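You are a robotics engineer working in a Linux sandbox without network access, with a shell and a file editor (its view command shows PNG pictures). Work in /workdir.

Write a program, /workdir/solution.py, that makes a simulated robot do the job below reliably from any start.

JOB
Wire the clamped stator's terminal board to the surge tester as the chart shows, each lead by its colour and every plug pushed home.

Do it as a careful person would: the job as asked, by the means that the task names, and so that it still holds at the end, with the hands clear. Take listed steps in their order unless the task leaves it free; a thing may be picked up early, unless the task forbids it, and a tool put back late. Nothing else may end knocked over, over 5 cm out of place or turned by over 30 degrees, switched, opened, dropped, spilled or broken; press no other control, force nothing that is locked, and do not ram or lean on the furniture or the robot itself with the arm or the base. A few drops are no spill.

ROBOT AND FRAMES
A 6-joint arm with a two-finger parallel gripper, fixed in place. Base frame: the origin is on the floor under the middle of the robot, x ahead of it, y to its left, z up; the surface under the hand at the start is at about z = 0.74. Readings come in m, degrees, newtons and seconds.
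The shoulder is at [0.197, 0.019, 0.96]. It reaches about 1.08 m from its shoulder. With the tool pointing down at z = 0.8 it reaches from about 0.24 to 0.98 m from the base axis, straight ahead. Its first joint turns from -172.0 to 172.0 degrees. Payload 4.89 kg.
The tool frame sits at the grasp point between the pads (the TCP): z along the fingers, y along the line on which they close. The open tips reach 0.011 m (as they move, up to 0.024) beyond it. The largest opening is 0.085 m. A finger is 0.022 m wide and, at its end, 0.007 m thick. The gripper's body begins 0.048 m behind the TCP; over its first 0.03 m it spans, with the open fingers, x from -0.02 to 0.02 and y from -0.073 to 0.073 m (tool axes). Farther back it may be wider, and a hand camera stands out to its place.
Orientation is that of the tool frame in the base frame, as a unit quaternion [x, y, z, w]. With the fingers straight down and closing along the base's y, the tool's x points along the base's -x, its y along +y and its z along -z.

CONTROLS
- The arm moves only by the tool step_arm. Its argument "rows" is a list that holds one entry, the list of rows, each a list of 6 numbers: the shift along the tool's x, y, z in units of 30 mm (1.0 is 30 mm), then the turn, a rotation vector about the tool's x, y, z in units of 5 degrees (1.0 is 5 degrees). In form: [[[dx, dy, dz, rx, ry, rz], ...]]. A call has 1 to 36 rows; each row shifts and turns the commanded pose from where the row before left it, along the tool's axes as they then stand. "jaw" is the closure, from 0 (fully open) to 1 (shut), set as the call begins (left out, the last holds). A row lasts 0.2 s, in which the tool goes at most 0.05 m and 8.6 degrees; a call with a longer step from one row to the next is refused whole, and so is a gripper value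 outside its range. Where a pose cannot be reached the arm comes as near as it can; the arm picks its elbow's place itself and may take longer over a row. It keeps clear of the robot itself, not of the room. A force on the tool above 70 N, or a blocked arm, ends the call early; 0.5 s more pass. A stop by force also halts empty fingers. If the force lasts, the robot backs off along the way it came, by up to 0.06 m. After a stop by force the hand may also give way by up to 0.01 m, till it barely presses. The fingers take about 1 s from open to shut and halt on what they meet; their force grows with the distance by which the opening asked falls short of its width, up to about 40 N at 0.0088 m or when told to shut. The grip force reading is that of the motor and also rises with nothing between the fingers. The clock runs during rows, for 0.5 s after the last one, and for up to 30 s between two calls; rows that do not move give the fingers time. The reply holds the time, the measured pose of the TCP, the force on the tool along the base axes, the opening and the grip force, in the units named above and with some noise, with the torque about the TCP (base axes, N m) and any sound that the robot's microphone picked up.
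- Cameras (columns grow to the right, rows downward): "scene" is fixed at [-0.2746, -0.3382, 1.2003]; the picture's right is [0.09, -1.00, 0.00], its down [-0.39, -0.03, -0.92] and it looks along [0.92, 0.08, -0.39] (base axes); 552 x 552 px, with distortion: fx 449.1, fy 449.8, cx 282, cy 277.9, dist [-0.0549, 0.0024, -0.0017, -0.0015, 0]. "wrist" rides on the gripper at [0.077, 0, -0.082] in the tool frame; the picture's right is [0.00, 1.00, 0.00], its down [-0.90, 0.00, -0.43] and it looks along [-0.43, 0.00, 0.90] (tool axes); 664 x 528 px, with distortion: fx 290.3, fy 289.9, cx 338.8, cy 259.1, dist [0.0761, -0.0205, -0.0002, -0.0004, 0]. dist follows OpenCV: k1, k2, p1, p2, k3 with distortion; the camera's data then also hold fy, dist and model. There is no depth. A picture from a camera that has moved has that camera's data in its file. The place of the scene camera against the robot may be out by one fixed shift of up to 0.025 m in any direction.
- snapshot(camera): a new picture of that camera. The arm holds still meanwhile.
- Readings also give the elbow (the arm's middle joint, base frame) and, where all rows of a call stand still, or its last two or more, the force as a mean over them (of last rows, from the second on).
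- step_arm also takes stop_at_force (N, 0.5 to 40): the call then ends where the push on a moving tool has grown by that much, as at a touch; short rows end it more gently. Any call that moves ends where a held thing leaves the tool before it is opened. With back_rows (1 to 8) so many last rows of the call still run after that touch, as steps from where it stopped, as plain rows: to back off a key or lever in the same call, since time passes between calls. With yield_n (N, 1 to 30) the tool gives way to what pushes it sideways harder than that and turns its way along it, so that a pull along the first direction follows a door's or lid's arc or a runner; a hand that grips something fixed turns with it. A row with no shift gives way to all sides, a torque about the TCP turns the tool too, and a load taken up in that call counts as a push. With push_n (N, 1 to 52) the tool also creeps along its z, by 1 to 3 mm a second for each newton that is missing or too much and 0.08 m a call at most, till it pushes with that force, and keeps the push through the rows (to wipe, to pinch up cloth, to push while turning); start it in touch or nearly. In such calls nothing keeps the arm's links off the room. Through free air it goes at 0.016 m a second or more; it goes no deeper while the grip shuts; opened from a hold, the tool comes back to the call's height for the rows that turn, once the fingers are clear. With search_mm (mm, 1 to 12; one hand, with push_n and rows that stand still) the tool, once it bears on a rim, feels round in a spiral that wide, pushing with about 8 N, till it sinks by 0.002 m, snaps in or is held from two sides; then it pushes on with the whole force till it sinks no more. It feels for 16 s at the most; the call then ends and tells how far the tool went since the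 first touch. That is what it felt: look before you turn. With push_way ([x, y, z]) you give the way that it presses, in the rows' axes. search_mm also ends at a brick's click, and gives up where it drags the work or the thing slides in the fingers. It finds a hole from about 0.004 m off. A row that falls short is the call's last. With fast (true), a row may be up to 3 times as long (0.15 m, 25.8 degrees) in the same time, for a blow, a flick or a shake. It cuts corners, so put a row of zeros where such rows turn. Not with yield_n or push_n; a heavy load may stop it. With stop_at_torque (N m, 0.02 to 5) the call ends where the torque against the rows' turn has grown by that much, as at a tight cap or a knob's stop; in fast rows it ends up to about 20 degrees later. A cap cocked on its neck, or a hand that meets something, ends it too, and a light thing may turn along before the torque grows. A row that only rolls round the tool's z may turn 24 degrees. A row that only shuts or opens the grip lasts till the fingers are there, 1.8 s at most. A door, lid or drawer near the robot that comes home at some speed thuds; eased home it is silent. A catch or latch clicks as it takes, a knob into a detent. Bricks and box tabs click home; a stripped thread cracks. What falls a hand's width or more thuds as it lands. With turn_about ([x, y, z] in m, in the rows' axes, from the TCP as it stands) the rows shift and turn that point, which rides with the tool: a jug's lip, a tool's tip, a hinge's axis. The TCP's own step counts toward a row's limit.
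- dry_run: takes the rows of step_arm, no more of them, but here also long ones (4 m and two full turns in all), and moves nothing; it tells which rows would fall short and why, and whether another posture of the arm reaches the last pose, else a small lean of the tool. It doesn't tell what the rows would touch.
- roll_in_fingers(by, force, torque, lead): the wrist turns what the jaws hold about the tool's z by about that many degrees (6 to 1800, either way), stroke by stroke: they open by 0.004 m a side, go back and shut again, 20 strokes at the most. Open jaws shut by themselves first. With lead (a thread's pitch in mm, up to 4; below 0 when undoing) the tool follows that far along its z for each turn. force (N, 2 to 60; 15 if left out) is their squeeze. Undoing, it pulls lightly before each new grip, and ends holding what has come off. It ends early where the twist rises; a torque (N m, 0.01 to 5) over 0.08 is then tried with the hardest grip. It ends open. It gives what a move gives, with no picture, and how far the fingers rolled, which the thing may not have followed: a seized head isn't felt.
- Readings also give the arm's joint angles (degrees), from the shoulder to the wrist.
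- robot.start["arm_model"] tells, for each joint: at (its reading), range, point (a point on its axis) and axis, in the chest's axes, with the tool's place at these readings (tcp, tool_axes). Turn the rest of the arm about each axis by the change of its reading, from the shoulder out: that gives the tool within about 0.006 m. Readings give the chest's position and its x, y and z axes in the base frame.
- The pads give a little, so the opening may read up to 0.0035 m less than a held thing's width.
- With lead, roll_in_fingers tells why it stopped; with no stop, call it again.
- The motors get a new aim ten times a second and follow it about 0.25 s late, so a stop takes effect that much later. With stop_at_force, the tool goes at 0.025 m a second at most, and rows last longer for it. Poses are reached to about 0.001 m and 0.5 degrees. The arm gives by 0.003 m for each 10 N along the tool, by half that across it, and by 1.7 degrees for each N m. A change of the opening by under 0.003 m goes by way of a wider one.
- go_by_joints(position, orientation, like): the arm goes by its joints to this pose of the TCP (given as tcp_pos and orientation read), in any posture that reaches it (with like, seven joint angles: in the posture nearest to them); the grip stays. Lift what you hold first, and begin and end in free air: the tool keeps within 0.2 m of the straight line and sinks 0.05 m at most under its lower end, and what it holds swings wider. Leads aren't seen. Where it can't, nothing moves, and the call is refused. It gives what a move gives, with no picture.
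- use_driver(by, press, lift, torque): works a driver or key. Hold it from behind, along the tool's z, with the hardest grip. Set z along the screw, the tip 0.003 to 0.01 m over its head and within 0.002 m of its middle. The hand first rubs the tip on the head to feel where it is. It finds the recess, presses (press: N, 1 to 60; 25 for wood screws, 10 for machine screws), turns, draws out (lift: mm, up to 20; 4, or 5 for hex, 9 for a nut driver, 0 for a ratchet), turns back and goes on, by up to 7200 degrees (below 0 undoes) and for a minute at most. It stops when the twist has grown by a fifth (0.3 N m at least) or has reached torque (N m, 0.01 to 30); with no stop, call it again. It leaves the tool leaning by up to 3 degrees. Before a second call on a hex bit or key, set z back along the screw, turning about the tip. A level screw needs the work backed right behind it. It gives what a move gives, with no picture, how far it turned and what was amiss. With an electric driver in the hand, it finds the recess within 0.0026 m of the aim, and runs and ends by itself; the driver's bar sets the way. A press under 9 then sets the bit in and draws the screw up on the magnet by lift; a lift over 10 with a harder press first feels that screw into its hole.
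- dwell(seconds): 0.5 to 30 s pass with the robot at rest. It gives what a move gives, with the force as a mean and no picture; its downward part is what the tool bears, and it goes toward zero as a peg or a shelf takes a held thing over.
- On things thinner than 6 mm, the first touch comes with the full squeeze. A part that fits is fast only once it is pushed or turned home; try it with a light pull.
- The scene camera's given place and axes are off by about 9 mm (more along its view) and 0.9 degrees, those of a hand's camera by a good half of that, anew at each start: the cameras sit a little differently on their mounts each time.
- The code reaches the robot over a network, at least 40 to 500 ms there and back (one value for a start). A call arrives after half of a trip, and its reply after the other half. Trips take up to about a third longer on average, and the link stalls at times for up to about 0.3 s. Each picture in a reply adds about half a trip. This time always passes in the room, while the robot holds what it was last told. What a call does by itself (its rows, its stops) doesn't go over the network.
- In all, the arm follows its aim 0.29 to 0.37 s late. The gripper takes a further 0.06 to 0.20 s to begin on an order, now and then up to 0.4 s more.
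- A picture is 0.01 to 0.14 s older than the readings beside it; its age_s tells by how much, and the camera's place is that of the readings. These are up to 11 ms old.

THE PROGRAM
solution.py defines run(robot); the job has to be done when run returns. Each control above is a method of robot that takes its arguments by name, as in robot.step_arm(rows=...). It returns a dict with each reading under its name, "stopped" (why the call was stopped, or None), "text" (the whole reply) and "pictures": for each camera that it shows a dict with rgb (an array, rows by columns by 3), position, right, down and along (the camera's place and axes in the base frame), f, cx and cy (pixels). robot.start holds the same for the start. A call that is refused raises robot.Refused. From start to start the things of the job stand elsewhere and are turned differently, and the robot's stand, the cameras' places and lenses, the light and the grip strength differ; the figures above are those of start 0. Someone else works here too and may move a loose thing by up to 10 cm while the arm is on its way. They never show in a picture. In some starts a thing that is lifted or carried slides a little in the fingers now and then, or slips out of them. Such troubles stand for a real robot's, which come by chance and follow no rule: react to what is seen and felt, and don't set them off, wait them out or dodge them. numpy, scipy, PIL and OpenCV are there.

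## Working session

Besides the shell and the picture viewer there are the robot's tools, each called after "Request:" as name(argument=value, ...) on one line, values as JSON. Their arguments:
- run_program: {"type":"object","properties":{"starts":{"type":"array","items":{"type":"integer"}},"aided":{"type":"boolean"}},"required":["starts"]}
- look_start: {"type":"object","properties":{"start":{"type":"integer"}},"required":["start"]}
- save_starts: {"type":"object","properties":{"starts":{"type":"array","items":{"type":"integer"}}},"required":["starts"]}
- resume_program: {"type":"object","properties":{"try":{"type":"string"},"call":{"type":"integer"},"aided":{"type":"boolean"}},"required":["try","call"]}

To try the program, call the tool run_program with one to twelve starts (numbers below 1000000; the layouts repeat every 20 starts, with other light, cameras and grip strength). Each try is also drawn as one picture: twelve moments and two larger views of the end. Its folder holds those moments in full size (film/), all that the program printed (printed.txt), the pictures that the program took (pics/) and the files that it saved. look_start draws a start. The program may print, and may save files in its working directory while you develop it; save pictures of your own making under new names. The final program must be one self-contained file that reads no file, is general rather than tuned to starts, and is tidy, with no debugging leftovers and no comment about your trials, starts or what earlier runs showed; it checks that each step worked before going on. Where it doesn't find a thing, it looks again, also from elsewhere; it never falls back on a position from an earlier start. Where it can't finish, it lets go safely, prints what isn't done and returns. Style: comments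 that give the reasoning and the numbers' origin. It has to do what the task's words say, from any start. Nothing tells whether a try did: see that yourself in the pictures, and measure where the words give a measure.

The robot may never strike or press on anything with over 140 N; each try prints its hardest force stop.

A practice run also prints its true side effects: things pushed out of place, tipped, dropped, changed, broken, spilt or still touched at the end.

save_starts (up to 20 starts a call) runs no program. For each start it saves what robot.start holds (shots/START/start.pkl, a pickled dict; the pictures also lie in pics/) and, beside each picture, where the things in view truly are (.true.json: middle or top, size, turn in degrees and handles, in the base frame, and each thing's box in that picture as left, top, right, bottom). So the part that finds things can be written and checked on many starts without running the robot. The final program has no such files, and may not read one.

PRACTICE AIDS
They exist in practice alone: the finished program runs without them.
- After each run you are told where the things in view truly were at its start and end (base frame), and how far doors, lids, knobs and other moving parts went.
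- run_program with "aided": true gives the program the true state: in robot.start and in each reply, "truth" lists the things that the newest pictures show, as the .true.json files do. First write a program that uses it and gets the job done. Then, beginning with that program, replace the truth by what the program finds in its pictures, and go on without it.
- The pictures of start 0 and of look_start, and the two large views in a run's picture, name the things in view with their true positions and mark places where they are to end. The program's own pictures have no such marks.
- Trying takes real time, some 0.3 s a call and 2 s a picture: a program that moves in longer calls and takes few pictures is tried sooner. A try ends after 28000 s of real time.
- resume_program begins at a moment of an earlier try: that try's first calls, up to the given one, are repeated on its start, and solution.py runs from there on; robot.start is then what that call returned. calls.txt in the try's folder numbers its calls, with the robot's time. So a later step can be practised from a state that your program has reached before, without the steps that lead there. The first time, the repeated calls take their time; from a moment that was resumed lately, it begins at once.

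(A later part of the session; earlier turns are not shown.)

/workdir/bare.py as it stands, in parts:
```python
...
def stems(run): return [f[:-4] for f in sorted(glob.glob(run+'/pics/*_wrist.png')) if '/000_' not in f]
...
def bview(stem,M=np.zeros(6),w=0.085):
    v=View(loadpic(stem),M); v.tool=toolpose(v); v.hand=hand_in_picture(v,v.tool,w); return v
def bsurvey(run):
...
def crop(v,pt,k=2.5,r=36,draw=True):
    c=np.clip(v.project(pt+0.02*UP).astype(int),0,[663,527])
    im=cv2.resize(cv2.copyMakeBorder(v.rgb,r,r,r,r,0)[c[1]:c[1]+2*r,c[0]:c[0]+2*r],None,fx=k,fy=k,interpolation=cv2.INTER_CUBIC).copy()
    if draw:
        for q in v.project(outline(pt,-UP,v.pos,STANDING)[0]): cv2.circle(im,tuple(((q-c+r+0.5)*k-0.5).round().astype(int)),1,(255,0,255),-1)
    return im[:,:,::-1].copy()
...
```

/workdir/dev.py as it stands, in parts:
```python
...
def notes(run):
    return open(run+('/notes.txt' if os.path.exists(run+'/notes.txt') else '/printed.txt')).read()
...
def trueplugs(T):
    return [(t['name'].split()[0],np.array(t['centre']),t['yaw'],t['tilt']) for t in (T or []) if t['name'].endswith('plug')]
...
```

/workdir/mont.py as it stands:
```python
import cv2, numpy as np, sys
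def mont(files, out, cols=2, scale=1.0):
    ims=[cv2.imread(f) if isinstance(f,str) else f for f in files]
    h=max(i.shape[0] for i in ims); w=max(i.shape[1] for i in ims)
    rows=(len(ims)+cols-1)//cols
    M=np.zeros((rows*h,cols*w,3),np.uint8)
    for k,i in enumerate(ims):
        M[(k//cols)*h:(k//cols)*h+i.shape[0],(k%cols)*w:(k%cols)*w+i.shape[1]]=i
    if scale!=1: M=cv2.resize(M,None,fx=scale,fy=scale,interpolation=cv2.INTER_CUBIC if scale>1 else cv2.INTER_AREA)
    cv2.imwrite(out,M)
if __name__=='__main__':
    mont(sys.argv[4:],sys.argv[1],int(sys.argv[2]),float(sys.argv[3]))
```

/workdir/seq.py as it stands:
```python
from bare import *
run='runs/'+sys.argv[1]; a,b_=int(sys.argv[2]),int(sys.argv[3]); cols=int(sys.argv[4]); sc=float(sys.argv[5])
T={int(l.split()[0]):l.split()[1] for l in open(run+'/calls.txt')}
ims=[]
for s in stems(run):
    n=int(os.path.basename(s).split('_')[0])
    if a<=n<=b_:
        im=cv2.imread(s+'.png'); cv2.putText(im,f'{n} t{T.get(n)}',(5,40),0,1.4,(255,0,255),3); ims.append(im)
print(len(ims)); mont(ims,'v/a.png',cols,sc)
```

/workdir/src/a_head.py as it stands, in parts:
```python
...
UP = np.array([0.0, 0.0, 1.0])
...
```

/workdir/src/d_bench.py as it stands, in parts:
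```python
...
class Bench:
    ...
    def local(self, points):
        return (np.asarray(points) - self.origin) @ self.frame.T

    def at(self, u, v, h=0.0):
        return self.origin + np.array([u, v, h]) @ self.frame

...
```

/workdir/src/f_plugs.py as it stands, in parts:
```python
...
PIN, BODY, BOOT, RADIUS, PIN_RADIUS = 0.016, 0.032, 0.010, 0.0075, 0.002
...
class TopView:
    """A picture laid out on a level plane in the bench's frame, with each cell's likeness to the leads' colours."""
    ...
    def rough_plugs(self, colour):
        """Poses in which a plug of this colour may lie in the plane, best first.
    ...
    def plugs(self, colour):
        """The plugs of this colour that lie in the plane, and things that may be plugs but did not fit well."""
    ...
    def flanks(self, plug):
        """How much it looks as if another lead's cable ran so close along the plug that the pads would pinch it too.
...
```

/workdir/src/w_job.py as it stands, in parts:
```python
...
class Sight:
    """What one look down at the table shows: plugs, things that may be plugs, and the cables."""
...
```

View /workdir/v/a.png

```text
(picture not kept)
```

```bash
cd /workdir && cat src/d_bench.py src/f_plugs.py
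```

```text
# ---------------------------------------------------------------- the bench

TABLE = 0.74            # the given height of the table, used until the panels have been measured
PANEL_HEIGHT = 0.0405   # of both socket panels over the table, by triangulation and by touch


class Bench:
    """The fixed things, in a frame between the two panels: u away from the reader, v to the left, h over the table."""

    def __init__(self, panels):
        self.sockets = np.vstack([grid_points(p) for p in panels])
        self.yaw = bearing(heading(panels[0][3]) + heading(panels[1][3]))
        self.away, self.left = heading(self.yaw), heading(self.yaw + np.pi / 2)
        self.table = self.sockets[:, 2].mean() - PANEL_HEIGHT
        self.origin = np.r_[self.sockets[:, :2].mean(0), self.table]
        self.frame = np.array([self.away, self.left, UP])
        (bu, bv, _), (tu, tv, _) = (self.local(p[:3]) for p in panels)
        # Outlines (u from, u to, v from, v to, top) as triangulated from the hand camera, in metres from each panel.
        self.boxes = np.array([
            (bu - 0.062, bu + 0.062, bv - 0.079, bv + 0.079, PANEL_HEIGHT),   # terminal board
            (bu - 0.070, bu + 0.200, bv - 0.086, bv + 0.086, 0.007),          # its base plate
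            (bu + 0.060, bu + 0.180, bv - 0.048, bv + 0.048, 0.098),          # stator and its tails
            (bu + 0.115, bu + 0.150, bv - 0.075, bv + 0.075, 0.090),          # clamps
            (tu - 0.062, tu + 0.062, tv - 0.079, tv + 0.079, PANEL_HEIGHT),   # tester's panel
            (tu + 0.060, tu + 0.182, tv - 0.079, tv + 0.079, 0.093),          # tester's housing
            (tu + 0.200, tu + 0.260, tv - 0.192, tv - 0.050, 0.008),          # its mains cord
            (tu + 0.250, tu + 0.292, tv - 0.237, tv - 0.192, 0.022),          # and the box that this runs to
            *[(0.245 + 0.5 * h, 0.5, -0.25, 0.23, h + 0.06) for h in np.arange(0, 0.3, 0.06)]])   # leaning chart

    def local(self, points):
        return (np.asarray(points) - self.origin) @ self.frame.T

    def at(self, u, v, h=0.0):
        return self.origin + np.array([u, v, h]) @ self.frame

    def room(self, points, boxes=None):
        """Distance from points to the nearest fixed thing on the table."""
        boxes = self.boxes if boxes is None else boxes
        p = self.local(points)[..., None, :]
        du = np.maximum(boxes[:, 0] - p[..., 0], p[..., 0] - boxes[:, 1])
        dv = np.maximum(boxes[:, 2] - p[..., 1], p[..., 1] - boxes[:, 3])
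        gaps = np.stack([du, dv, p[..., 2] - boxes[:, 4]], -1)
        return (np.linalg.norm(np.maximum(gaps, 0), axis=-1) + np.minimum(gaps.max(-1), 0)).min(-1)

    def hides(self, eye, points):
        """Whether a fixed thing stands between the eye and each point."""
        eye, way = self.local(eye), self.local(points) - self.local(eye)
        way[np.abs(way) < 1e-9] = 1e-9
        hidden = np.zeros(way.shape[:-1], bool)
        for u0, u1, v0, v1, top in self.boxes:
            a, b = ((np.array(corner) - eye) / way for corner in ((u0, v0, -1), (u1, v1, top)))
            hidden |= np.minimum(a, b).max(-1) < np.minimum(np.maximum(a, b).min(-1), 1)
        return hidden

# ---------------------------------------------------------------- plugs

# A plug as measured in close pictures, along its axis from the body's front face.
PIN, BODY, BOOT, RADIUS, PIN_RADIUS = 0.016, 0.032, 0.010, 0.0075, 0.002
LEAD = 0.45    # length of a cable
HOLD = 0.023   # how far behind the face the pads hold a plug, so that the finger tips stay 8 mm off the panel


class Plug:
    """Middle of the body's front face and the way the pin points."""

    def __init__(self, colour, face, way, quality=0.0):
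        self.colour, self.face, self.way, self.quality = colour, np.array(face, float), unit(way), quality
        self.middle = self.at(-BODY / 2)

    def at(self, along):
        return self.face + self.way * along

    def gap(self, points):
        """Distance of points from the pin, the body and the boot."""
        along = (points - self.face) @ self.way
        off = np.linalg.norm(points - self.face - along[..., None] * self.way, axis=-1)
        return np.min([np.hypot(np.maximum(off - radius, 0), along - np.clip(along, low, high))
                       for low, high, radius in ((0, PIN, PIN_RADIUS), (-BODY, 0, RADIUS), (-BODY - BOOT, 0, 0.004))], axis=0)


class TopView:
    """A picture laid out on a level plane in the bench's frame, with each cell's likeness to the leads' colours."""

    CELL = 0.0015

    def __init__(self, view, bench, height, middle, reach):
        self.view, self.bench, self.height = view, bench, height
        steps = np.arange(-reach, reach, self.CELL)
        self.corner = bench.local(middle)[:2] - reach
        u, v = np.meshgrid(self.corner[0] + reach + steps, self.corner[1] + reach + steps, indexing="ij")
        self.points = bench.origin + np.dstack([u, v, np.full_like(u, height)]) @ bench.frame
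        uv = view.project(self.points)
        self.rgb = sample(view.rgb, uv)
        self.seen = view.inside(uv) & (sample(view.hand, uv) == 0) & ~bench.hides(view.pos, self.points)
        # The ground's brightness: a median over 6 cm, in which the thin leads do not count.
        grey = self.rgb.mean(2).astype(np.uint8)
        grey[~self.seen] = np.median(grey[self.seen]) if self.seen.any() else 0
        self.ground = cv2.medianBlur(grey, 41).astype(np.float32) + 1
        self.like = (likeness(self.rgb, self.ground) * self.seen[..., None]).astype(np.float32)

    def read(self, layer, points):
        cells = (self.bench.local(points)[..., :2] - self.corner) / self.CELL
        return sample(np.ascontiguousarray(layer, np.float32), cells[..., ::-1])

    def rough_plugs(self, colour):
        """Poses in which a plug of this colour may lie in the plane, best first.

        A plug is a bar of its colour with free sides, a tail at one end and a brass pin at the other."""
        like = np.ascontiguousarray(self.like[..., COLOURS.index(colour)])
        thick = cv2.filter2D(like, -1, disc_kernel(0, 0.0055, self.CELL))
        around = cv2.filter2D(like, -1, disc_kernel(0.020, 0.025, self.CELL))
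        middles = self.points[(thick > 0.55) & (around < 0.5) & (thick > cv2.dilate(thick, np.ones((5, 5))) - 0.12)]
        if len(middles) == 0:
            return []
        middles = middles[::len(middles) // 1500 + 1]
        tint = np.log(self.rgb.astype(np.float32) + 10)
        brass = tint[..., :2].min(2) - tint[..., 2]
        angles = np.radians(np.arange(0, 360, 10))
        ways = np.c_[np.cos(angles), np.sin(angles), 0 * angles]

        def mean(layer, along, across):
            """Mean over spots given in mm from the body's middle, for every middle and every way."""
            a, b = (m.reshape(-1, 1, 1) / 1000 for m in np.meshgrid(along, across))
            return self.read(layer, middles[:, None, None] + a * ways + b * np.cross(UP, ways)).mean(1)

        body = mean(like, (-13, -8, -3, 3, 8, 13), (-4.5, 0, 4.5))
        # The twin may lie right beside it, so one free side is nearly enough.
        sides = [0.6 * mean(like, (-12, 0, 12), (12.5 * s,)) + 0.6 * mean(like, (-23, 23), (7 * s,)) for s in (-1, 1)]
        beside = 0.7 * np.minimum(*sides) + 0.3 * np.maximum(*sides)
        tail = mean(like, (-23, -27), (0,)) - mean(like, (37, 40), (0,))
        pin = np.clip(mean(brass, (24, 27, 30), (0,)) - mean(brass, (24, 27, 30), (-6, 6)), -0.1, 0.4)
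        score = body - beside + 0.25 * tail + pin
        best = [(i, score[i].argmax()) for i in np.argsort(-score.max(1)) if score[i].max() > 0.9]
        return [Plug(colour, middles[i] + ways[k] * BODY / 2, ways[k], score[i, k]) for i, k in best]

    def plugs(self, colour):
        """The plugs of this colour that lie in the plane, and things that may be plugs but did not fit well."""
        tried, fits = [], []
        for rough in self.rough_plugs(colour):
            if len(tried) < 10 and not (any(p.quality > 0.9 and p.gap(rough.middle) < 0.005 for _, p in fits) or any(
                    np.linalg.norm(t.middle - rough.middle) < 0.005 and t.way @ rough.way > 0.99 for t in tried)):
                tried.append(rough)
                fits.append((rough, fit_lying(self.view, rough)))
        sure, doubtful = [], []
        for rough, plug in sorted(fits, key=lambda f: -f[1].quality - 0.3 * f[0].quality):
            if any(p.gap(plug.middle) < 0.005 for p in sure + doubtful):
                continue
            if plug.quality > 0.75 and plug.quality + rough.quality > 1.85:
                sure.append(plug)
            elif rough.quality > 1.1 and plug.quality + rough.quality > 1.7:
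                doubtful.append(rough)
        return sure, doubtful

    def trace(self, plug):
        """Points 6 mm apart along the cable from a plug's boot on, as far as its colour can be followed."""
        like = np.ascontiguousarray(self.like[..., COLOURS.index(plug.colour)])
        points, angle = [np.r_[plug.at(-BODY - BOOT)[:2], self.bench.table + self.height]], bearing(-plug.way)
        turns, blind, known = np.linspace(-0.6, 0.6, 13), 0, 1
        while len(points) < 55 and blind < 4:
            ways = np.array([heading(angle + t) for t in turns])
            ahead = self.read(like, points[-1] + ways[:, None] * np.array([0.003, 0.006, 0.009, 0.012])[:, None]).mean(1)
            k = (ahead - 0.2 * np.abs(turns)).argmax()
            angle += turns[k]
            points.append(points[-1] + 0.006 * heading(angle))
            # Under another lead the cable may be out of sight for longer.
            if ahead[k] > 0.15:
                blind, known = 0, len(points)
            else:
                blind += 0.3 if self.read(self.like, points[-1]).max() > 0.6 else 1
        return np.array(points[:known])

    def covers(self, plug, colours, length):
        """How often leads of these other colours pass over the cable, from this plug on for that length."""
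        line = self.trace(plug)[:int(length / 0.006)]
        if len(line) < 3 or not colours:
            return 0
        fine = np.array([np.interp(np.arange(0, len(line) - 1, 0.2), np.arange(len(line)), c) for c in line.T]).T
        across = np.cross(UP, unit(np.gradient(fine, axis=0)))[:, None] * np.linspace(-0.002, 0.002, 5)[:, None]
        like = self.read(self.like, fine[:, None] + across)
        own = like[..., COLOURS.index(plug.colour)].max(1)
        other = like[:, 2, [COLOURS.index(c) for c in colours]].max(1)
        hidden = (own < 0.5 * np.median(own)) & (other > 0.4)
        return int(np.sum(np.diff(np.flatnonzero(hidden), prepend=-9) > 4))

    def flanks(self, plug):
        """How much it looks as if another lead's cable ran so close along the plug that the pads would pinch it too.

        There it hides under the plug's curve, so it is looked for on straight lines both ahead of and behind the body."""
        offset, slope, along = np.meshgrid(np.linspace(-0.012, 0.012, 17), np.linspace(-0.6, 0.6, 17),
                                           np.r_[0.025:0.042:0.004, -0.033:-0.012:0.005], indexing="ij")
        points = plug.at(-HOLD) + along[..., None] * plug.way + (offset + slope * along)[..., None] * np.cross(UP, plug.way)
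        like = self.read(self.like, points)
        return np.delete(np.minimum(like[:, :, :5].mean(2), like[:, :, 5:].mean(2)), COLOURS.index(plug.colour), -1).max()

    def clutter(self, points, radius, but=None):
        """How surely some lead, other than of the colour `but`, lies within the radius of each place."""
        like = self.like[..., [colour != but for colour in COLOURS]].max(2)
        return ramp(self.read(cv2.dilate(like, (disc_kernel(0, radius, self.CELL) > 0).astype(np.uint8)), points), 0.35, 0.75)


# The outline as rows of (place along the axis, radius, rounding, way the end faces or 0 for a side, angle from the middle).
OUTLINE = np.array([(-s, RADIUS, 0, 0, a) for s in np.linspace(0.003, BODY - 0.004, 6) for a in (-90, 90)]
                   + [(s, PIN_RADIUS, 0, 0, a) for s in (0.008, 0.011) for a in (-90, 90)]
                   + [(-BODY - s, 0.0041 - 0.12 * s, 0, 0, a) for s in (0.004, 0.0075) for a in (-90, 90)]
                   + [(-0.0016, RADIUS - 0.0016, 0.0016, 1, a) for a in (-55, -42, -30, 30, 42, 55)]
                   + [(0.003 - BODY, RADIUS - 0.003, 0.003, -1, a) for a in (-80, -65, 65, 80)]
                   + [(PIN - 0.001, 0.0002, 0.001, 1, a) for a in (-20, 0, 20)])


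def outline(face, way, eye, table=OUTLINE):
    """Points on the outline of a plug, or of many, as seen from `eye`, and the outward normals there."""
    def dot(a, b):
        return (a * b).sum(-1, keepdims=True)

    along, radius, rounding, sense, angle = table.T[:, :, None]
    face, way = face[..., None, :], way[..., None, :]
    middle = face + way * along
    near = eye - face - way * dot(eye - face, way)
    distance = np.sqrt(dot(near, near))
    near = near / distance
    # A side's edge is where the sight line grazes it; of a rim, the half shows that reaches farther out.
    angle = np.where(sense == 0, np.sign(angle) * np.arccos(np.minimum(radius / distance, 0.9)), np.radians(angle))
    half = np.where(sense * dot(middle - eye, way) < 0, -1, 1)
    radial = half * near * np.cos(angle) + np.cross(way, near) * np.sin(angle)
    spot = middle + radius * radial
    normal = unit(np.cross(np.cross(way, radial), spot - eye) + 1e-12)
    normal = np.where(sense == 0, radial, normal * np.sign(dot(normal, radial + sense * way)))
    return spot + rounding * normal, normal


def fit_plug(views, guess, doubt, spans=(0.004, 0.0025, 0.0015)):
    """Fit a plug's pose to its edges in the pictures.  `doubt(face, way)` gives further misses that should be zero.

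    The quality is the share of outline points that found an edge within 0.5 mm or 0.7 pixels."""
    across = unit(np.cross(guess.way, UP if abs(guess.way[2]) < 0.9 else heading(0)))
    turns = np.array([across, np.cross(guess.way, across)])

    def pose(x):
        return guess.face + x[:3], unit(guess.way + x[3:5] @ turns)

    x = np.zeros(6)   # shift, turn, and the pixels by which blur and shading move every edge outward
    for span in spans:
        seen = []
        for view in views:
            points, normals = outline(*pose(x), view.pos)
            uv = view.project(points)
            out = view.project(points + 0.001 * normals) - uv
            per_mm = np.linalg.norm(out, axis=1)
            out /= per_mm[:, None] + 1e-9
            steps = np.arange(-1, 1.001, 0.04) * max(span * 1000 * np.median(per_mm), 2.5)
            line = uv[:, None] + out[:, None] * steps[None, :, None]
            change = sample(view.tones, line + 0.5 * out[:, None]) - sample(view.tones, line - 0.5 * out[:, None])
            slope = np.linalg.norm(change, axis=2)
            peak = (slope * np.exp(-0.7 * (steps / steps[-1]) ** 2)).argmax(1)
            weight = np.maximum(slope - 0.6 * slope[np.arange(len(peak)), peak][:, None], 0)
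            weight *= np.abs(steps[None] - steps[peak][:, None]) < 1.5
            edge = uv + out * ((weight * steps).sum(1) / (weight.sum(1) + 1e-9))[:, None]
            use = view.inside(uv, 4) & (slope[np.arange(len(peak)), peak] > 3)
            seen.append((view, edge, out, use, np.maximum(0.7, 0.5 * per_mm)))

        def edge_misses(x):
            return np.concatenate([(((view.project(outline(*pose(x), view.pos)[0]) - edge) * out).sum(1) + x[5]) * use
                                   for view, edge, out, use, _ in seen])

        def misses(x):
            m = edge_misses(x) / 0.35
            return np.r_[np.sign(m) * np.sqrt(4 * np.log1p(m * m / 4)), doubt(*pose(x)), x[5] / 0.2]

        x = least_squares(misses, x, x_scale=[0.001] * 3 + [0.03] * 2 + [0.3], max_nfev=12).x
    good = (np.abs(edge_misses(x)) < np.concatenate([s[4] for s in seen])) & np.concatenate([s[3] for s in seen])
    return Plug(guess.colour, *pose(x), good.mean())


def fit_lying(view, rough):
    """A lying plug's pose from one picture.  Its height is taken as known, since shadows spoil a guess from its size."""
    return fit_plug([view], rough, lambda face, way: [(face - way * BODY / 2 - rough.middle)[2] / 0.0004, (way - rough.way)[2] / 0.02])


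# Spots on one side of a held plug, as in OUTLINE, and their weights; a weight below 0 wants no edge there.
FLANK = np.array([(s / 1000, PIN_RADIUS, 0, 0, 90, 0.7) for s in range(6, 14)]
                 + [(s / 1000, PIN_RADIUS, 0, 0, 90, -0.7) for s in range(18, 22)]
                 + [(-s / 1000, 0.0072, 0, 0, 90, 0.5) for s in range(1, 5)]
                 + [(-BODY - s / 1000, 0.0041 - 0.00012 * s, 0, 0, 90, 0.7) for s in range(4, 10)]
                 + [(-BODY - BOOT - s / 1000, 0.0033, 0, 0, 90, -0.5) for s in range(2, 5)]
                 + [(PIN - 0.002, 0.0001, 0.002, 1, a, 1.5) for a in (0, 30)]
                 + [(-0.0016, RADIUS - 0.0018, 0.0016, 1, a, 1.2) for a in (28, 40, 52, 65)]
                 + [(0.003 - BODY, RADIUS - 0.003, 0.003, -1, a, 0.7) for a in (60, 75)]
                 + [(0.0003 - BODY - BOOT, 0.0025, 0.0003, -1, a, 0.8) for a in (50, 65)])


def plug_between_fingers(sights, held, most_turn=0.72):
    """Face and way in tool axes of the plug in the hand, from pictures (view, tool pose) with different backgrounds.

    Between flat pads a plug can only turn about where they hold it and slide along, so that is searched.  An edge
    counts as far as it shows on both sides of the plug and in every picture, which one of the background does not."""
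    pivot, slant = held[0] - held[1] * HOLD, np.arctan2(held[1][0], held[1][2])
    table = np.vstack([FLANK[:, :5], FLANK[:, :5] * [1, 1, 1, 1, -1]])
    camera, (place, axes) = sights[0]
    best = np.zeros(3)   # turn, slide, and shift sideways with the fingers
    for spans, counts in (((0, 0, 0.002), (1, 1, 41)), ((most_turn, 0.014, 0), (37, 41, 1)), ((0.06, 0.0015, 0.001), (13, 11, 21))):
        tries = np.array([m.ravel() for m in np.meshgrid(*(b + np.linspace(-s, s, c) for b, s, c in zip(best, spans, counts)))]).T
        ways = np.c_[np.sin(slant + tries[:, 0]), 0 * tries[:, 0], np.cos(slant + tries[:, 0])]
        faces = pivot + ways * (HOLD + tries[:, 1:2]) + [0, 1, 0] * tries[:, 2:]
        points, normals = outline(place + faces @ axes.T, ways @ axes.T, camera.pos, table)
        pixels = [camera.project(points + side * normals) for side in (-0.0004, 0.0004)]
        edges = []
        for view, _ in sights:
            inner, outer = (sample(view.tones, uv) for uv in pixels)
            edges.append(np.tanh(np.linalg.norm(outer - inner, axis=2) / (inner + outer + 60).sum(2) / 0.07) ** 0.7)
        edge = (np.min(edges, axis=0) + np.mean(edges, axis=0)) / 2
        score = np.minimum(*np.split(edge, 2, axis=1)) @ FLANK[:, 5] - np.abs(tries) @ (2, 50, 0)
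        k = score.argmax()
        best = tries[k]
    return faces[k], ways[k]


# Spots on a standing plug, as in OUTLINE: eight on its sides, six on each half of its upper rim and six on its lower rim.
STANDING = np.array([(-s, RADIUS if s < BODY else 0.0035, 0, 0, a) for s in (0.014, 0.02, 0.026, 0.037) for a in (-90, 90)]
                    + [(0.003 - BODY, RADIUS - 0.003, 0.003, -1, a) for a in (-70, -55, -40, 40, 55, 70)]
                    + [(0.003 - BODY, RADIUS - 0.003, 0.003, 1, a) for a in (-50, -30, -10, 10, 30, 50)]
                    + [(-0.0016, RADIUS - 0.0016, 0.0016, 1, a) for a in (-55, -33, -11, 11, 33, 55)])


def could_be(colour, rgb, ground):
    """How well pixels would suit an upright plug of this colour, lit or shaded, on a panel as bright as `ground`."""
    like, light = likeness(rgb, ground), rgb.mean(-1) / ground
    if colour == "white":
        return ramp(like[..., :4].max(-1), 0.5, 0.1) * ramp(light, 0.45, 0.65)
    if colour == "black":
        return ramp(like[..., :4].max(-1), 0.7, 0.3) * ramp(light, 0.65, 0.45)
    return ramp(like[..., COLOURS.index(colour)], 0.2, 0.7)


def standing_plug(views, socket, colour):
    """How clearly a plug of this colour shows in a socket, and how much better it fits flush than 4 to 13 mm high.

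    A spot scores 1 if the picture's edge runs along the outline there with that colour inside, and 0 by chance."""
    heights = np.r_[-0.001:0.0011:0.001, 0.004:0.0131:0.001]
    faces, scores, weights = socket + heights[:, None] * UP, [], []
    for view in views:
        points, normals = outline(faces, 0 * faces - UP, view.pos, STANDING)
        uv = view.project(points)
        out = unit(view.project(points + 0.001 * normals) - uv + 1e-9)
        pairs = [(sample(view.tones, uv + 0.7 * step), sample(view.tones, uv - 0.7 * step)) for step in (out, out[..., ::-1] * [1, -1])]
        across, along = (((a - b) ** 2).sum(-1) / ((a + b).sum(-1) + 180) ** 2 for a, b in pairs)
        panel = sample(view.rgb, view.project(socket + 0.02 * np.array([heading(a) for a in np.linspace(0, 6.2, 24)])))
        own = could_be(colour, sample(view.rgb, uv - 1.5 * out), np.percentile(panel.mean(1), 70) + 1)
        scores.append(own * (across - along) / (across + along + 1e-4))
        # A view counts the more, the nearer and flatter it is and the less of the plug's body other leads hide.
        ray, free = view.pos - socket, np.all(view.inside(uv) & (sample(view.hand, uv) == 0))
        weights.append(free * np.linalg.norm(ray[:2]) / (ray @ ray) * (own[1:6, :6].mean() + 0.05) + 1e-9)
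    score = np.average(scores, axis=0, weights=weights)
    # The rims tell the height; whether a plug is there at all is told by its upper part, which no socket ring resembles.
    rims = score[:, 8:].mean(1)
    return score[:, :14].mean(1).max(), rims[:3].max() - rims[3:].max()
```

```bash
cd /workdir && cat dev.py | head -40; cat > t60.py <<'E'
from bare import *
run='runs/031_start236'; M,b=bsurvey(run)
for n in (111,):
    v=bview(f'{run}/pics/{n:03d}_wrist',M)
    s=Sight(v,b,b.at(0.05,-0.33),{'green':1,'black':2})
    for p in s.plugs: print(n,p.colour,b.local(p.middle).round(3),p.quality,s.cables.flanks(p))
for n in (172,189,192,195,197,199,204,220,222,224,235):
    v=bview(f'{run}/pics/{n:03d}_wrist',M)
    top=TopView(v,b,RADIUS,b.at(-0.1,0),0.33)
    r=top.rough_plugs('black'); su,do=top.plugs('black')
    print(n,'rough',[(b.local(p.middle)[:2].round(3).tolist(),round(float(p.quality),2)) for p in r[:3]])
    print('   sure',[(b.local(p.middle)[:2].round(3).tolist(),round(float(p.quality),2)) for p in su],'doubt',[(b.local(p.middle)[:2].round(3).tolist(),round(float(p.quality),2)) for p in do])
E
python3 t60.py; sed -n 150,300p runs/031_start236/calls.txt | awk '{printf "%s:%s:%s  ",$1,$2,substr($4,1,4)}'
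```

```text
import json,glob,os,sys
for f in sorted(glob.glob('/workdir/src/[a-y]_*.py')): exec(compile(open(f).read(),f,'exec'))
np.set_printoptions(precision=4,suppress=True,linewidth=200)
def loadpic(stem):
    d=json.load(open(stem+'.json')); d['rgb']=cv2.imread(stem+'.png')[:,:,::-1].copy(); return d
def save(name,rgb,scale=1):
    if scale!=1: rgb=cv2.resize(rgb,None,fx=scale,fy=scale,interpolation=cv2.INTER_CUBIC)
    cv2.imwrite(name,rgb[:,:,::-1] if rgb.ndim==3 else rgb)
from mont import mont
import re
def runpics(run):
    """list of (stem, truth, last reading) for each snapshot of a run"""
    stems=[f[:-4] for f in sorted(glob.glob(run+'/pics/*.png')) if '/000_' not in f]
    out=[];last=None;rd=None
    for l in open(run+'/log.jsonl'):
        r=json.loads(l)
        if r.get('truth') is not None: last=r['truth']
        if 'tcp_pos' in r: rd=r
        if r['name']=='snapshot' and len(out)<len(stems): out.append((stems[len(out)],last,rd))
    return out
def notes(run):
    return open(run+('/notes.txt' if os.path.exists(run+'/notes.txt') else '/printed.txt')).read()
def note(*a): pass
def runsurvey(run):
    t=notes(run)
    l=[l for l in t.split('\n') if ' survey ' in l][0]
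    g=re.findall(r'\[([^\[\]]*)\]',l)
    f=lambda s:np.array(s.replace(',',' ').split(),float)
    return f(g[1]),Bench([f(g[2]),f(g[3])])
def getview(item,M):
    stem,T,rd=item
    v=View(loadpic(stem),M)
    v.tool=(np.array(rd['tcp_pos']),Rot.from_quat(rd['orientation']).as_matrix())
    v.hand=hand_in_picture(v,v.tool,rd['width']); return v
def trueplugs(T):
    return [(t['name'].split()[0],np.array(t['centre']),t['yaw'],t['tilt']) for t in (T or []) if t['name'].endswith('plug')]
def drawplug(im,v,p,col=(255,0,255),k=1):
    for q in v.project(outline(p.face,p.way,v.pos)[0]):
        cv2.circle(im,tuple(((q+0.5)*k-0.5).round().astype(int)),1,col,-1)
111 green [ 0.027 -0.308  0.007] 0.9090909090909091 0.47237548
111 black [ 0.218 -0.37   0.007] 1.0 0.0
111 black [ 0.202 -0.405  0.007] 0.9696969696969697 0.0
172 rough [([-0.074, 0.018], 1.23), ([0.134, -0.178], 1.21), ([-0.074, 0.011], 1.21)]
   sure [] doubt [([-0.074, 0.011], 1.21), ([0.104, -0.178], 1.2)]
189 rough [([-0.076, 0.009], 1.51), ([-0.076, 0.008], 1.51), ([-0.076, 0.011], 1.49)]
   sure [([-0.077, 0.01], 0.85)] doubt []
192 rough [([-0.079, 0.005], 1.36), ([-0.079, 0.003], 1.35), ([-0.08, -0.001], 1.35)]
   sure [] doubt [([-0.079, 0.005], 1.36)]
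195 rough [([-0.079, 0.009], 1.28), ([-0.079, 0.008], 1.26), ([-0.077, 0.011], 1.25)]
   sure [([-0.077, 0.009], 0.88)] doubt [([0.026, -0.007], 1.15), ([-0.029, -0.009], 1.23)]
197 rough [([-0.076, 0.009], 1.36), ([-0.076, 0.011], 1.36), ([-0.077, 0.008], 1.3)]
   sure [([-0.078, 0.009], 0.79)] doubt []
199 rough [([-0.076, 0.009], 1.54), ([-0.076, 0.011], 1.5), ([-0.076, 0.008], 1.49)]
   sure [([-0.077, 0.009], 0.85)] doubt []
204 rough [([-0.074, 0.017], 1.23), ([0.134, -0.178], 1.21), ([0.133, -0.178], 1.2)]
   sure [] doubt [([-0.076, 0.015], 1.16), ([0.11, -0.178], 1.14)]
220 rough [([-0.077, 0.011], 1.32), ([-0.077, 0.012], 1.28), ([-0.077, 0.014], 1.26)]
   sure [([-0.078, 0.009], 0.88)] doubt []
222 rough [([-0.046, 0.177], 0.96), ([-0.047, 0.177], 0.96), ([-0.046, 0.179], 0.95)]
   sure [] doubt []
224 rough [([-0.076, 0.002], 1.34), ([-0.077, 0.003], 1.31), ([-0.074, 0.002], 1.27)]
   sure [([-0.077, 0.009], 0.79)] doubt []
235 rough [([-0.07, -0.082], 1.47), ([-0.071, -0.082], 1.46), ([-0.07, -0.084], 1.46)]
   sure [([-0.075, 0.01], 0.85)] doubt [([-0.07, -0.082], 1.47)]
150:536.1:step  151:539.0:step  152:540.6:step  153:540.9:snap  154:544.1:step  155:547.0:step  156:550.4:step  157:550.7:snap  158:554.9:step  159:555.2:snap  160:560.7:step  161:563.1:step  162:563.4:snap  163:568.4:step  164:568.8:snap  165:575.5:step  166:575.8:snap  167:581.9:step  168:582.2:snap  169:590.0:step  170:590.4:snap  171:594.2:step  172:597.1:step  173:598.6:step  174:599.0:snap  175:601.4:step  176:604.2:step  177:609.2:step  178:609.5:snap  179:616.3:step  180:619.2:step  181:620.7:step  182:621.1:snap  183:625.5:step  184:630.1:step  185:630.4:snap  186:637.8:step  187:638.1:snap  188:645.9:step  189:646.2:snap  190:650.9:step  191:651.2:snap  192:660.3:step  193:663.6:step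  194:667.1:step  195:668.6:step  196:671.6:step  197:676.1:step  198:682.3:step  199:682.6:snap  200:689.1:step  201:689.5:snap  202:693.7:step  203:696.5:step  204:696.9:snap  205:703.4:step  206:703.7:snap  207:712.0:step  208:712.3:snap  209:716.5:step  210:716.9:snap  211:739.6:step  212:739.9:snap  213:748.4:step  214:751.8:step  215:755.4:step  216:757.7:step  217:759.2:step  218:762.3:step  219:765.4:step  220:766.9:step  221:770.0:step  222:771.9:step  223:774.8:step  224:778.3:step  225:786.3:step  226:786.7:snap  227:789.8:step  228:790.2:snap  229:793.4:step  230:793.7:snap  231:798.8:step  232:799.1:snap  233:802.2:step  234:802.6:snap  235:805.8:step  236:806.1:snap  237:810.0:step  238:810.3:snap  239:817.0:step  240:817.3:snap  241:823.6:step  242:827.3:step  243:827.6:snap  244:830.8:step  245:832.9:step  246:834.4:step  247:870.0:step  248:875.5:step  249:875.9:snap  250:877.6:step  251:877.9:snap  252:879.5:step  253:884.9:step  254:887.2:step  255:889.3:step  256:892.4:step  257:895.4:step  258:896.9:step  259:898.4:step  260:899.6:step  261:900.9:step  262:904.4:step  263:909.3:step  264:914.5:step  265:914.8:snap  266:921.0:step  267:923.1:step  268:923.4:snap  269:926.5:step  270:928.7:step  271:930.2:step  272:948.8:step  273:964.3:step  274:964.7:snap  275:966.4:step  276:966.7:snap  277:968.4:step  278:973.9:step  279:976.8:step  280:979.7:step  281:981.2:step  282:982.8:step  283:983.9:step  284:985.4:step  285:988.9:step  286:994.0:step  287:1000.0:step  288:1000.4:snap  289:1007.8:step  290:1008.2:snap  291:1011.3:step  292:1013.7:step  293:1015.0:step  294:1021.8:step  295:1023.4:step  296:1026.3:step  297:1028.9:step  298:1029.2:snap  299:1035.7:step  300:1036.0:snap  
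```

```bash
cd /workdir && python3 seq.py 031_start236 225 292 6 0.42
```

```text
19
```

View /workdir/v/a.png

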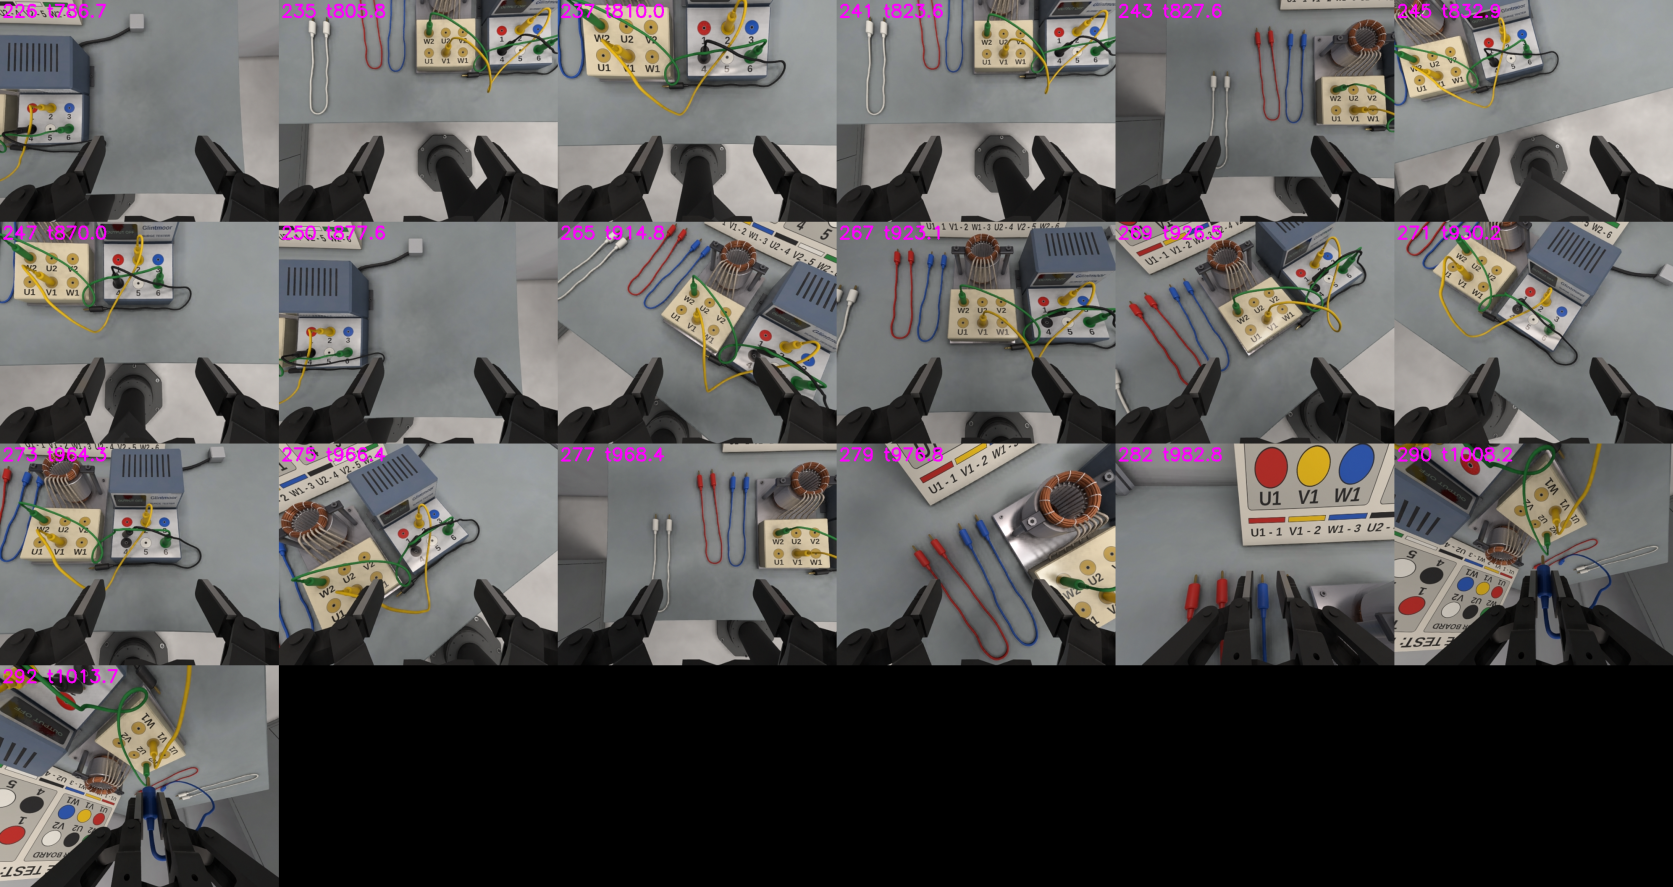

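```bash
cd /workdir && ls -d runs/*/ | awk -F_ '{print $1}' | uniq -c | tr '\n' ' '; ls runs/02[5-9]*/log.jsonl runs/0[12][0-4]*/log.jsonl 2>/dev/null | wc -l; cat > t61.py <<'E'
from dev import *
for run in sorted(glob.glob('runs/0[12][0-9]_*')):
    try: t=notes(run)
    except Exception: continue
    w=[float(l.split(' grip ')[1].split()[0]) for l in t.split('\n') if ' grip ' in l]
    w=[round(x*1e4) for x in w if x>0.012]
    if len(w)>8: print(run[5:],*w)
E
python3 t61.py | tail -60
```

```text
      1 runs/002       1 runs/003       1 runs/004       1 runs/005       6 runs/006       1 runs/007       1 runs/008       2 runs/009       4 runs/010       1 runs/011       6 runs/012      12 runs/013       1 runs/014      12 runs/015      12 runs/016      12 runs/017       2 runs/018       1 runs/019       2 runs/020      12 runs/021      12 runs/022      12 runs/023      12 runs/024       3 runs/025       5 runs/026       6 runs/027       6 runs/028       3 runs/029      12 runs/030      12 runs/031 85
015_start11 149 150 154 148 149 148 147 152 148 148 154 147 152
015_start12 150 148 148 151 146 153 150 150 147 149 145 148
015_start14 146 146 150 153 147 148 151 147 149 152 147 147 148 148 149 147 146 149 142
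015_start15 146 147 146 147 149 146 148 146 147 150 150 145 149 146 146 149 147 150
015_start17 149 147 146 148 147 148 152 150 147 147 148 145 146 149
015_start18 150 148 148 147 147 148 148 147 147 146 147 148 152 148
015_start3 149 151 148 149 147 148 148 148 151 153 148 149 150
015_start6 147 151 148 150 149 151 150 147 150 148 150 145 146
015_start8 148 148 148 148 153 147 148 146 149 148 146 146 149
016_start20 149 147 148 148 149 148 149 147 146 151 149 149 150 151 148
016_start21 149 148 146 148 145 146 150 148 146 148 151 147 151 148 147 147 146 148
016_start26 149 149 149 150 149 148 150 148 149 149 147 149 149 146 148 150
016_start28 147 150 149 150 152 149 150 147 150 148 148 148 147
016_start29 146 150 147 147 145 147 150 146 150 147 147 149 152 148 149 151 149 150
016_start31 149 148 148 148 146 147 146 147 147 151 150 147 148 145
016_start33 150 148 147 151 149 148 150 146 151 149 149 147 148 145 146 147 147 148 148 152 145 148 148 148 147
016_start34 148 149 148 146 149 149 147 146 134 148 148 148 150 146 150 151 154 150 148 145 145 147 148 149 149 147 151 148 147 148
016_start35 149 148 149 148 153 147 146 147 149 147 153 147 145 147 147 147 147 147
016_start36 151 148 157 148 152 149 148 147 147 150 151 149 149 150 148
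016_start37 149 149 146 146 148 148 148 153 147 150 147 148 147 147 146 146 147 146 148
016_start38 149 146 150 149 146 148 148 150 148 148 147 147 148 149 151 150 150
017_start24 147 150 149 148 149 147 148 157 151 147 149 143 150 149 148
017_start30 150 153 151 146 149 146 148 148 148 157 146 148 148 148 148 147 149 148
017_start32 148 151 146 149 145 147 149 147 147 148 150 149 148
017_start39 149 147 151 151 153 149 148 148 148 148 147 151 150 149 145 146 153 147 146
017_start40 148 147 149 149 148 148 147 151 150 149 148 149 152 148 146 146 149 150 149
017_start41 147 148 149 148 149 149 149 147 150 145 147 148
017_start49 151 146 148 140 150 149 145 151 149 147 149 148 150 146 147 148 147 150 147 151 147 149
017_start53 149 148 153 149 148 147 147 150 147 146 148 147 148 148 145 150 149 148 146 146 145
017_start54 149 147 149 149 149 146 147 151 147 149 152 148 148
017_start56 147 149 150 146 149 148 148 148 148 148 148 150 149 150 149 148 149
017_start57 147 150 148 147 149 147 148 150 147 148 148 153 146 149 150 151 154 121 148 157 132 147 156 147
017_start58 149 147 147 149 152 148 148 147 146 147 150 146 148 148 147 149 149 148 146 148
020_start17 147 150 147 148 148 148 149 149 149 148 148 149 151 142 148 147
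020_start18 146 148 148 148 148 148 146 147 147 149 151 155 147 150 129
021_start42 151 151 147 146 149 148 149 148 147 148 151 150 150 146 151 144 148
021_start43 147 148 147 148 149 146 150 147 148 152 148 149 149 151
021_start45 148 155 148 149 149 150 146 150 150 153 145 149 149 149
021_start46 150 147 148 148 148 147 147 147 148 147 148 148 146 148
021_start48 150 149 149 146 147 147 149 148 146 149 148 150 147
021_start51 147 149 149 148 148 148 147 146 147 150 139 147 149 148 147 146 147 148 146
021_start55 148 148 148 147 149 148 153 140 150 147 150 148 148 148 148 153 150 148 149 153 147 144 148 148 151
021_start69 145 146 148 147 151 148 149 149 148 150 148 147 149 148 150 148 146 146 144
021_start73 148 150 135 150 148 149 150 149 149 149 149 148 150 149 148 149 147 147 146 147 148 149
021_start76 148 148 146 148 148 151 145 149 146 146 148 149
023_start110 147 149 150 149 150 146 148 150 147 152 149 147 146 150 146 149 149 147 147 148 149 148 150
023_start111 147 149 147 149 148 147 150 146 149 148 149 148 149 148 149 146 145 148 146 148 152 152 149 150
023_start112 149 149 148 146 151 148 149 151 144 148 149 147
023_start113 147 148 146 149 147 148 146 146 150 146 150 150 150 148 150 151 152 147 151 149
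023_start114 147 148 147 148 150 151 151 147 147 150 149 144 147 148 145 150 152 146 147 149 149 147 151 152 147 147 149 148 148
023_start115 148 151 147 150 145 148 149 149 150 148 151 149 148 148 149
023_start116 146 149 148 148 150 146 147 149 148 148 150 149
023_start117 148 148 149 148 146 150 147 148 147 149 147 148 148 161 138 146 149 147 146
023_start118 150 147 145 147 146 149 152 147 148 147 150 147 148 149 149 147 148 147 147
023_start119 151 147 149 148 146 147 158 149 147 149 148 147 159 125 150 149 148 148 153 149 148 147
023_start120 150 148 145 151 149 147 143 149 149 149 147 152 147 148 148 147 147 148 150 148 147 149 147 147
023_start121 147 147 150 148 148 136 147 148 157 155 149 147 147 148 149 156 150 152 148 148 150 148 147 148 157 134 145 149 148 147 146 148 146 147
029_start122 150 150 146 146 153 147 150 148 141 149 148 148 148 148 147 147 147 150 146 148 149 144 149
029_start130 147 152 146 150 149 147 146 147 151 147 153 147 149 148 148 148 148 148 156
029_start133 147 148 150 147 149 150 148 147 155 144 148 149 147 150 150 149 149 147 151 149 148 147 154 147 147 148
```

```bash
cd /workdir && cat > t62.py <<'E'
from dev import *
for run in sorted(glob.glob('runs/0[12][0-9]_*')):
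    if not os.path.exists(run+'/log.jsonl'): continue
    H={}
    for l in open(run+'/log.jsonl'):
        r=json.loads(l)
        if 'time_s' in r: t=r['time_s']
        if r['name']!='snapshot' or not r.get('truth'): continue
        for c,p,yaw,tilt in trueplugs(r['truth']):
            if 0.7925<p[2]<0.80: H.setdefault((c,round(p[0]/0.01),round(p[1]/0.01)),[]).append((round(t),p[2],tilt))
    for k,h in H.items():
        z=[x[1] for x in h]
        if len(h)>6 and z[-1]>0.7938: 
            ch=[h[0]]+[b for a,b in zip(h,h[1:]) if abs(a[1]-b[1])>0.00015]+[h[-1]]
            print(run[5:],k[0],' '.join(f'{t}:{z*1000-790:.1f}/{ti:.0f}' for t,z,ti in ch[:14]))
E
python3 t62.py | tail -50
```

```text
010_start0 yellow 239:5.0/56 330:5.0/57
010_start0 white 338:7.0/6 370:4.0/1 499:4.0/1
010_start4 white 260:4.0/1 474:4.0/0
012_start0 red 381:3.0/0 689:5.0/1 976:5.0/0
012_start0 red 432:3.0/0 689:5.0/1 976:5.0/0
012_start0 black 626:3.0/1 660:4.0/0 976:4.0/0
012_start0 black 740:4.0/1 976:4.0/1
012_start1 white 570:3.0/0 665:4.0/1 1055:4.0/0
013_start13 red 1047:4.0/1 1140:4.0/1
013_start14 yellow 105:3.0/0 1848:4.0/1 1855:4.0/1
013_start16 black 445:4.0/1 632:4.0/1
013_start16 black 885:4.0/64 974:4.0/64
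013_start4 black 443:4.0/1 904:4.0/1
013_start7 blue 702:4.0/1 1362:4.0/0
013_start9 blue 784:4.0/0 1062:4.0/0
013_start9 red 916:4.0/1 1062:4.0/1
015_start11 black 541:4.0/1 990:4.0/0
015_start11 blue 649:6.0/2 990:6.0/2
015_start14 yellow 121:3.0/0 309:4.0/1 2791:4.0/1
015_start14 black 370:3.0/0 2742:5.0/1 2791:5.0/1
015_start14 black 2084:5.0/1 2700:5.0/1
015_start15 yellow 129:3.0/1 664:4.0/1 1717:4.0/0
015_start15 yellow 205:3.0/1 716:4.0/1 1717:4.0/0
016_start34 blue 109:3.0/0 780:4.0/1 2923:4.0/0
016_start34 red 466:4.0/1 2923:4.0/0
016_start34 white 1424:7.0/96 2245:7.0/96
016_start35 black 1319:4.0/1 1496:4.0/1
017_start49 blue 378:4.0/1 1892:4.0/1
017_start53 white 517:3.0/1 1106:4.0/1 2003:4.0/1
017_start53 blue 956:3.0/1 1346:4.0/1 2003:4.0/0
017_start54 black 1139:4.0/0 1253:4.0/0
020_start17 blue 244:3.0/1 964:4.0/1 991:4.0/1
021_start45 black 1332:4.0/1 1363:4.0/1
021_start46 black 1075:4.0/1 1108:4.0/1
021_start48 blue 328:4.0/1 1074:4.0/1
021_start51 black 1290:4.0/1 1322:4.0/1
021_start55 black 1888:4.0/1 1916:4.0/1
021_start73 yellow 1253:4.0/1 1610:4.0/1
021_start76 red 941:4.0/1 1107:4.0/0
023_start111 black 1130:3.0/0 2204:4.0/0 2506:4.0/0
023_start111 red 1870:5.0/60 1926:5.0/60
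023_start113 white 534:3.0/0 1734:4.0/2 2286:4.0/2
023_start114 black 1831:3.0/0 2225:4.0/1 2295:4.0/1
023_start115 white 797:3.0/1 1439:4.0/1 1543:4.0/1
023_start117 blue 172:4.0/0 1530:4.0/0
023_start117 black 1270:4.0/1 1530:4.0/0
023_start119 black 1180:4.0/1 1746:4.0/0
023_start121 red 436:3.0/0 672:4.0/1 3352:4.0/0
023_start121 red 496:3.0/1 672:4.0/1 3352:4.0/0
023_start121 white 1527:3.0/1 2175:4.0/1 3352:4.0/0
```

```bash
cd /workdir && cat > t63.py <<'E'
from bare import *
ims=[]
for r in ('031_start232','031_start238'):
    run='runs/'+r; M,b=bsurvey(run); V=[bview(s,M) for s in stems(run)[-6:]]
    for v in V[:3]:
        im=crop(v,b.sockets[1]-0.008*UP,7,36,False); ims.append(im)
mont(ims,'v/a.png',3,1)
E
python3 t63.py
```

```text
(no output)
```

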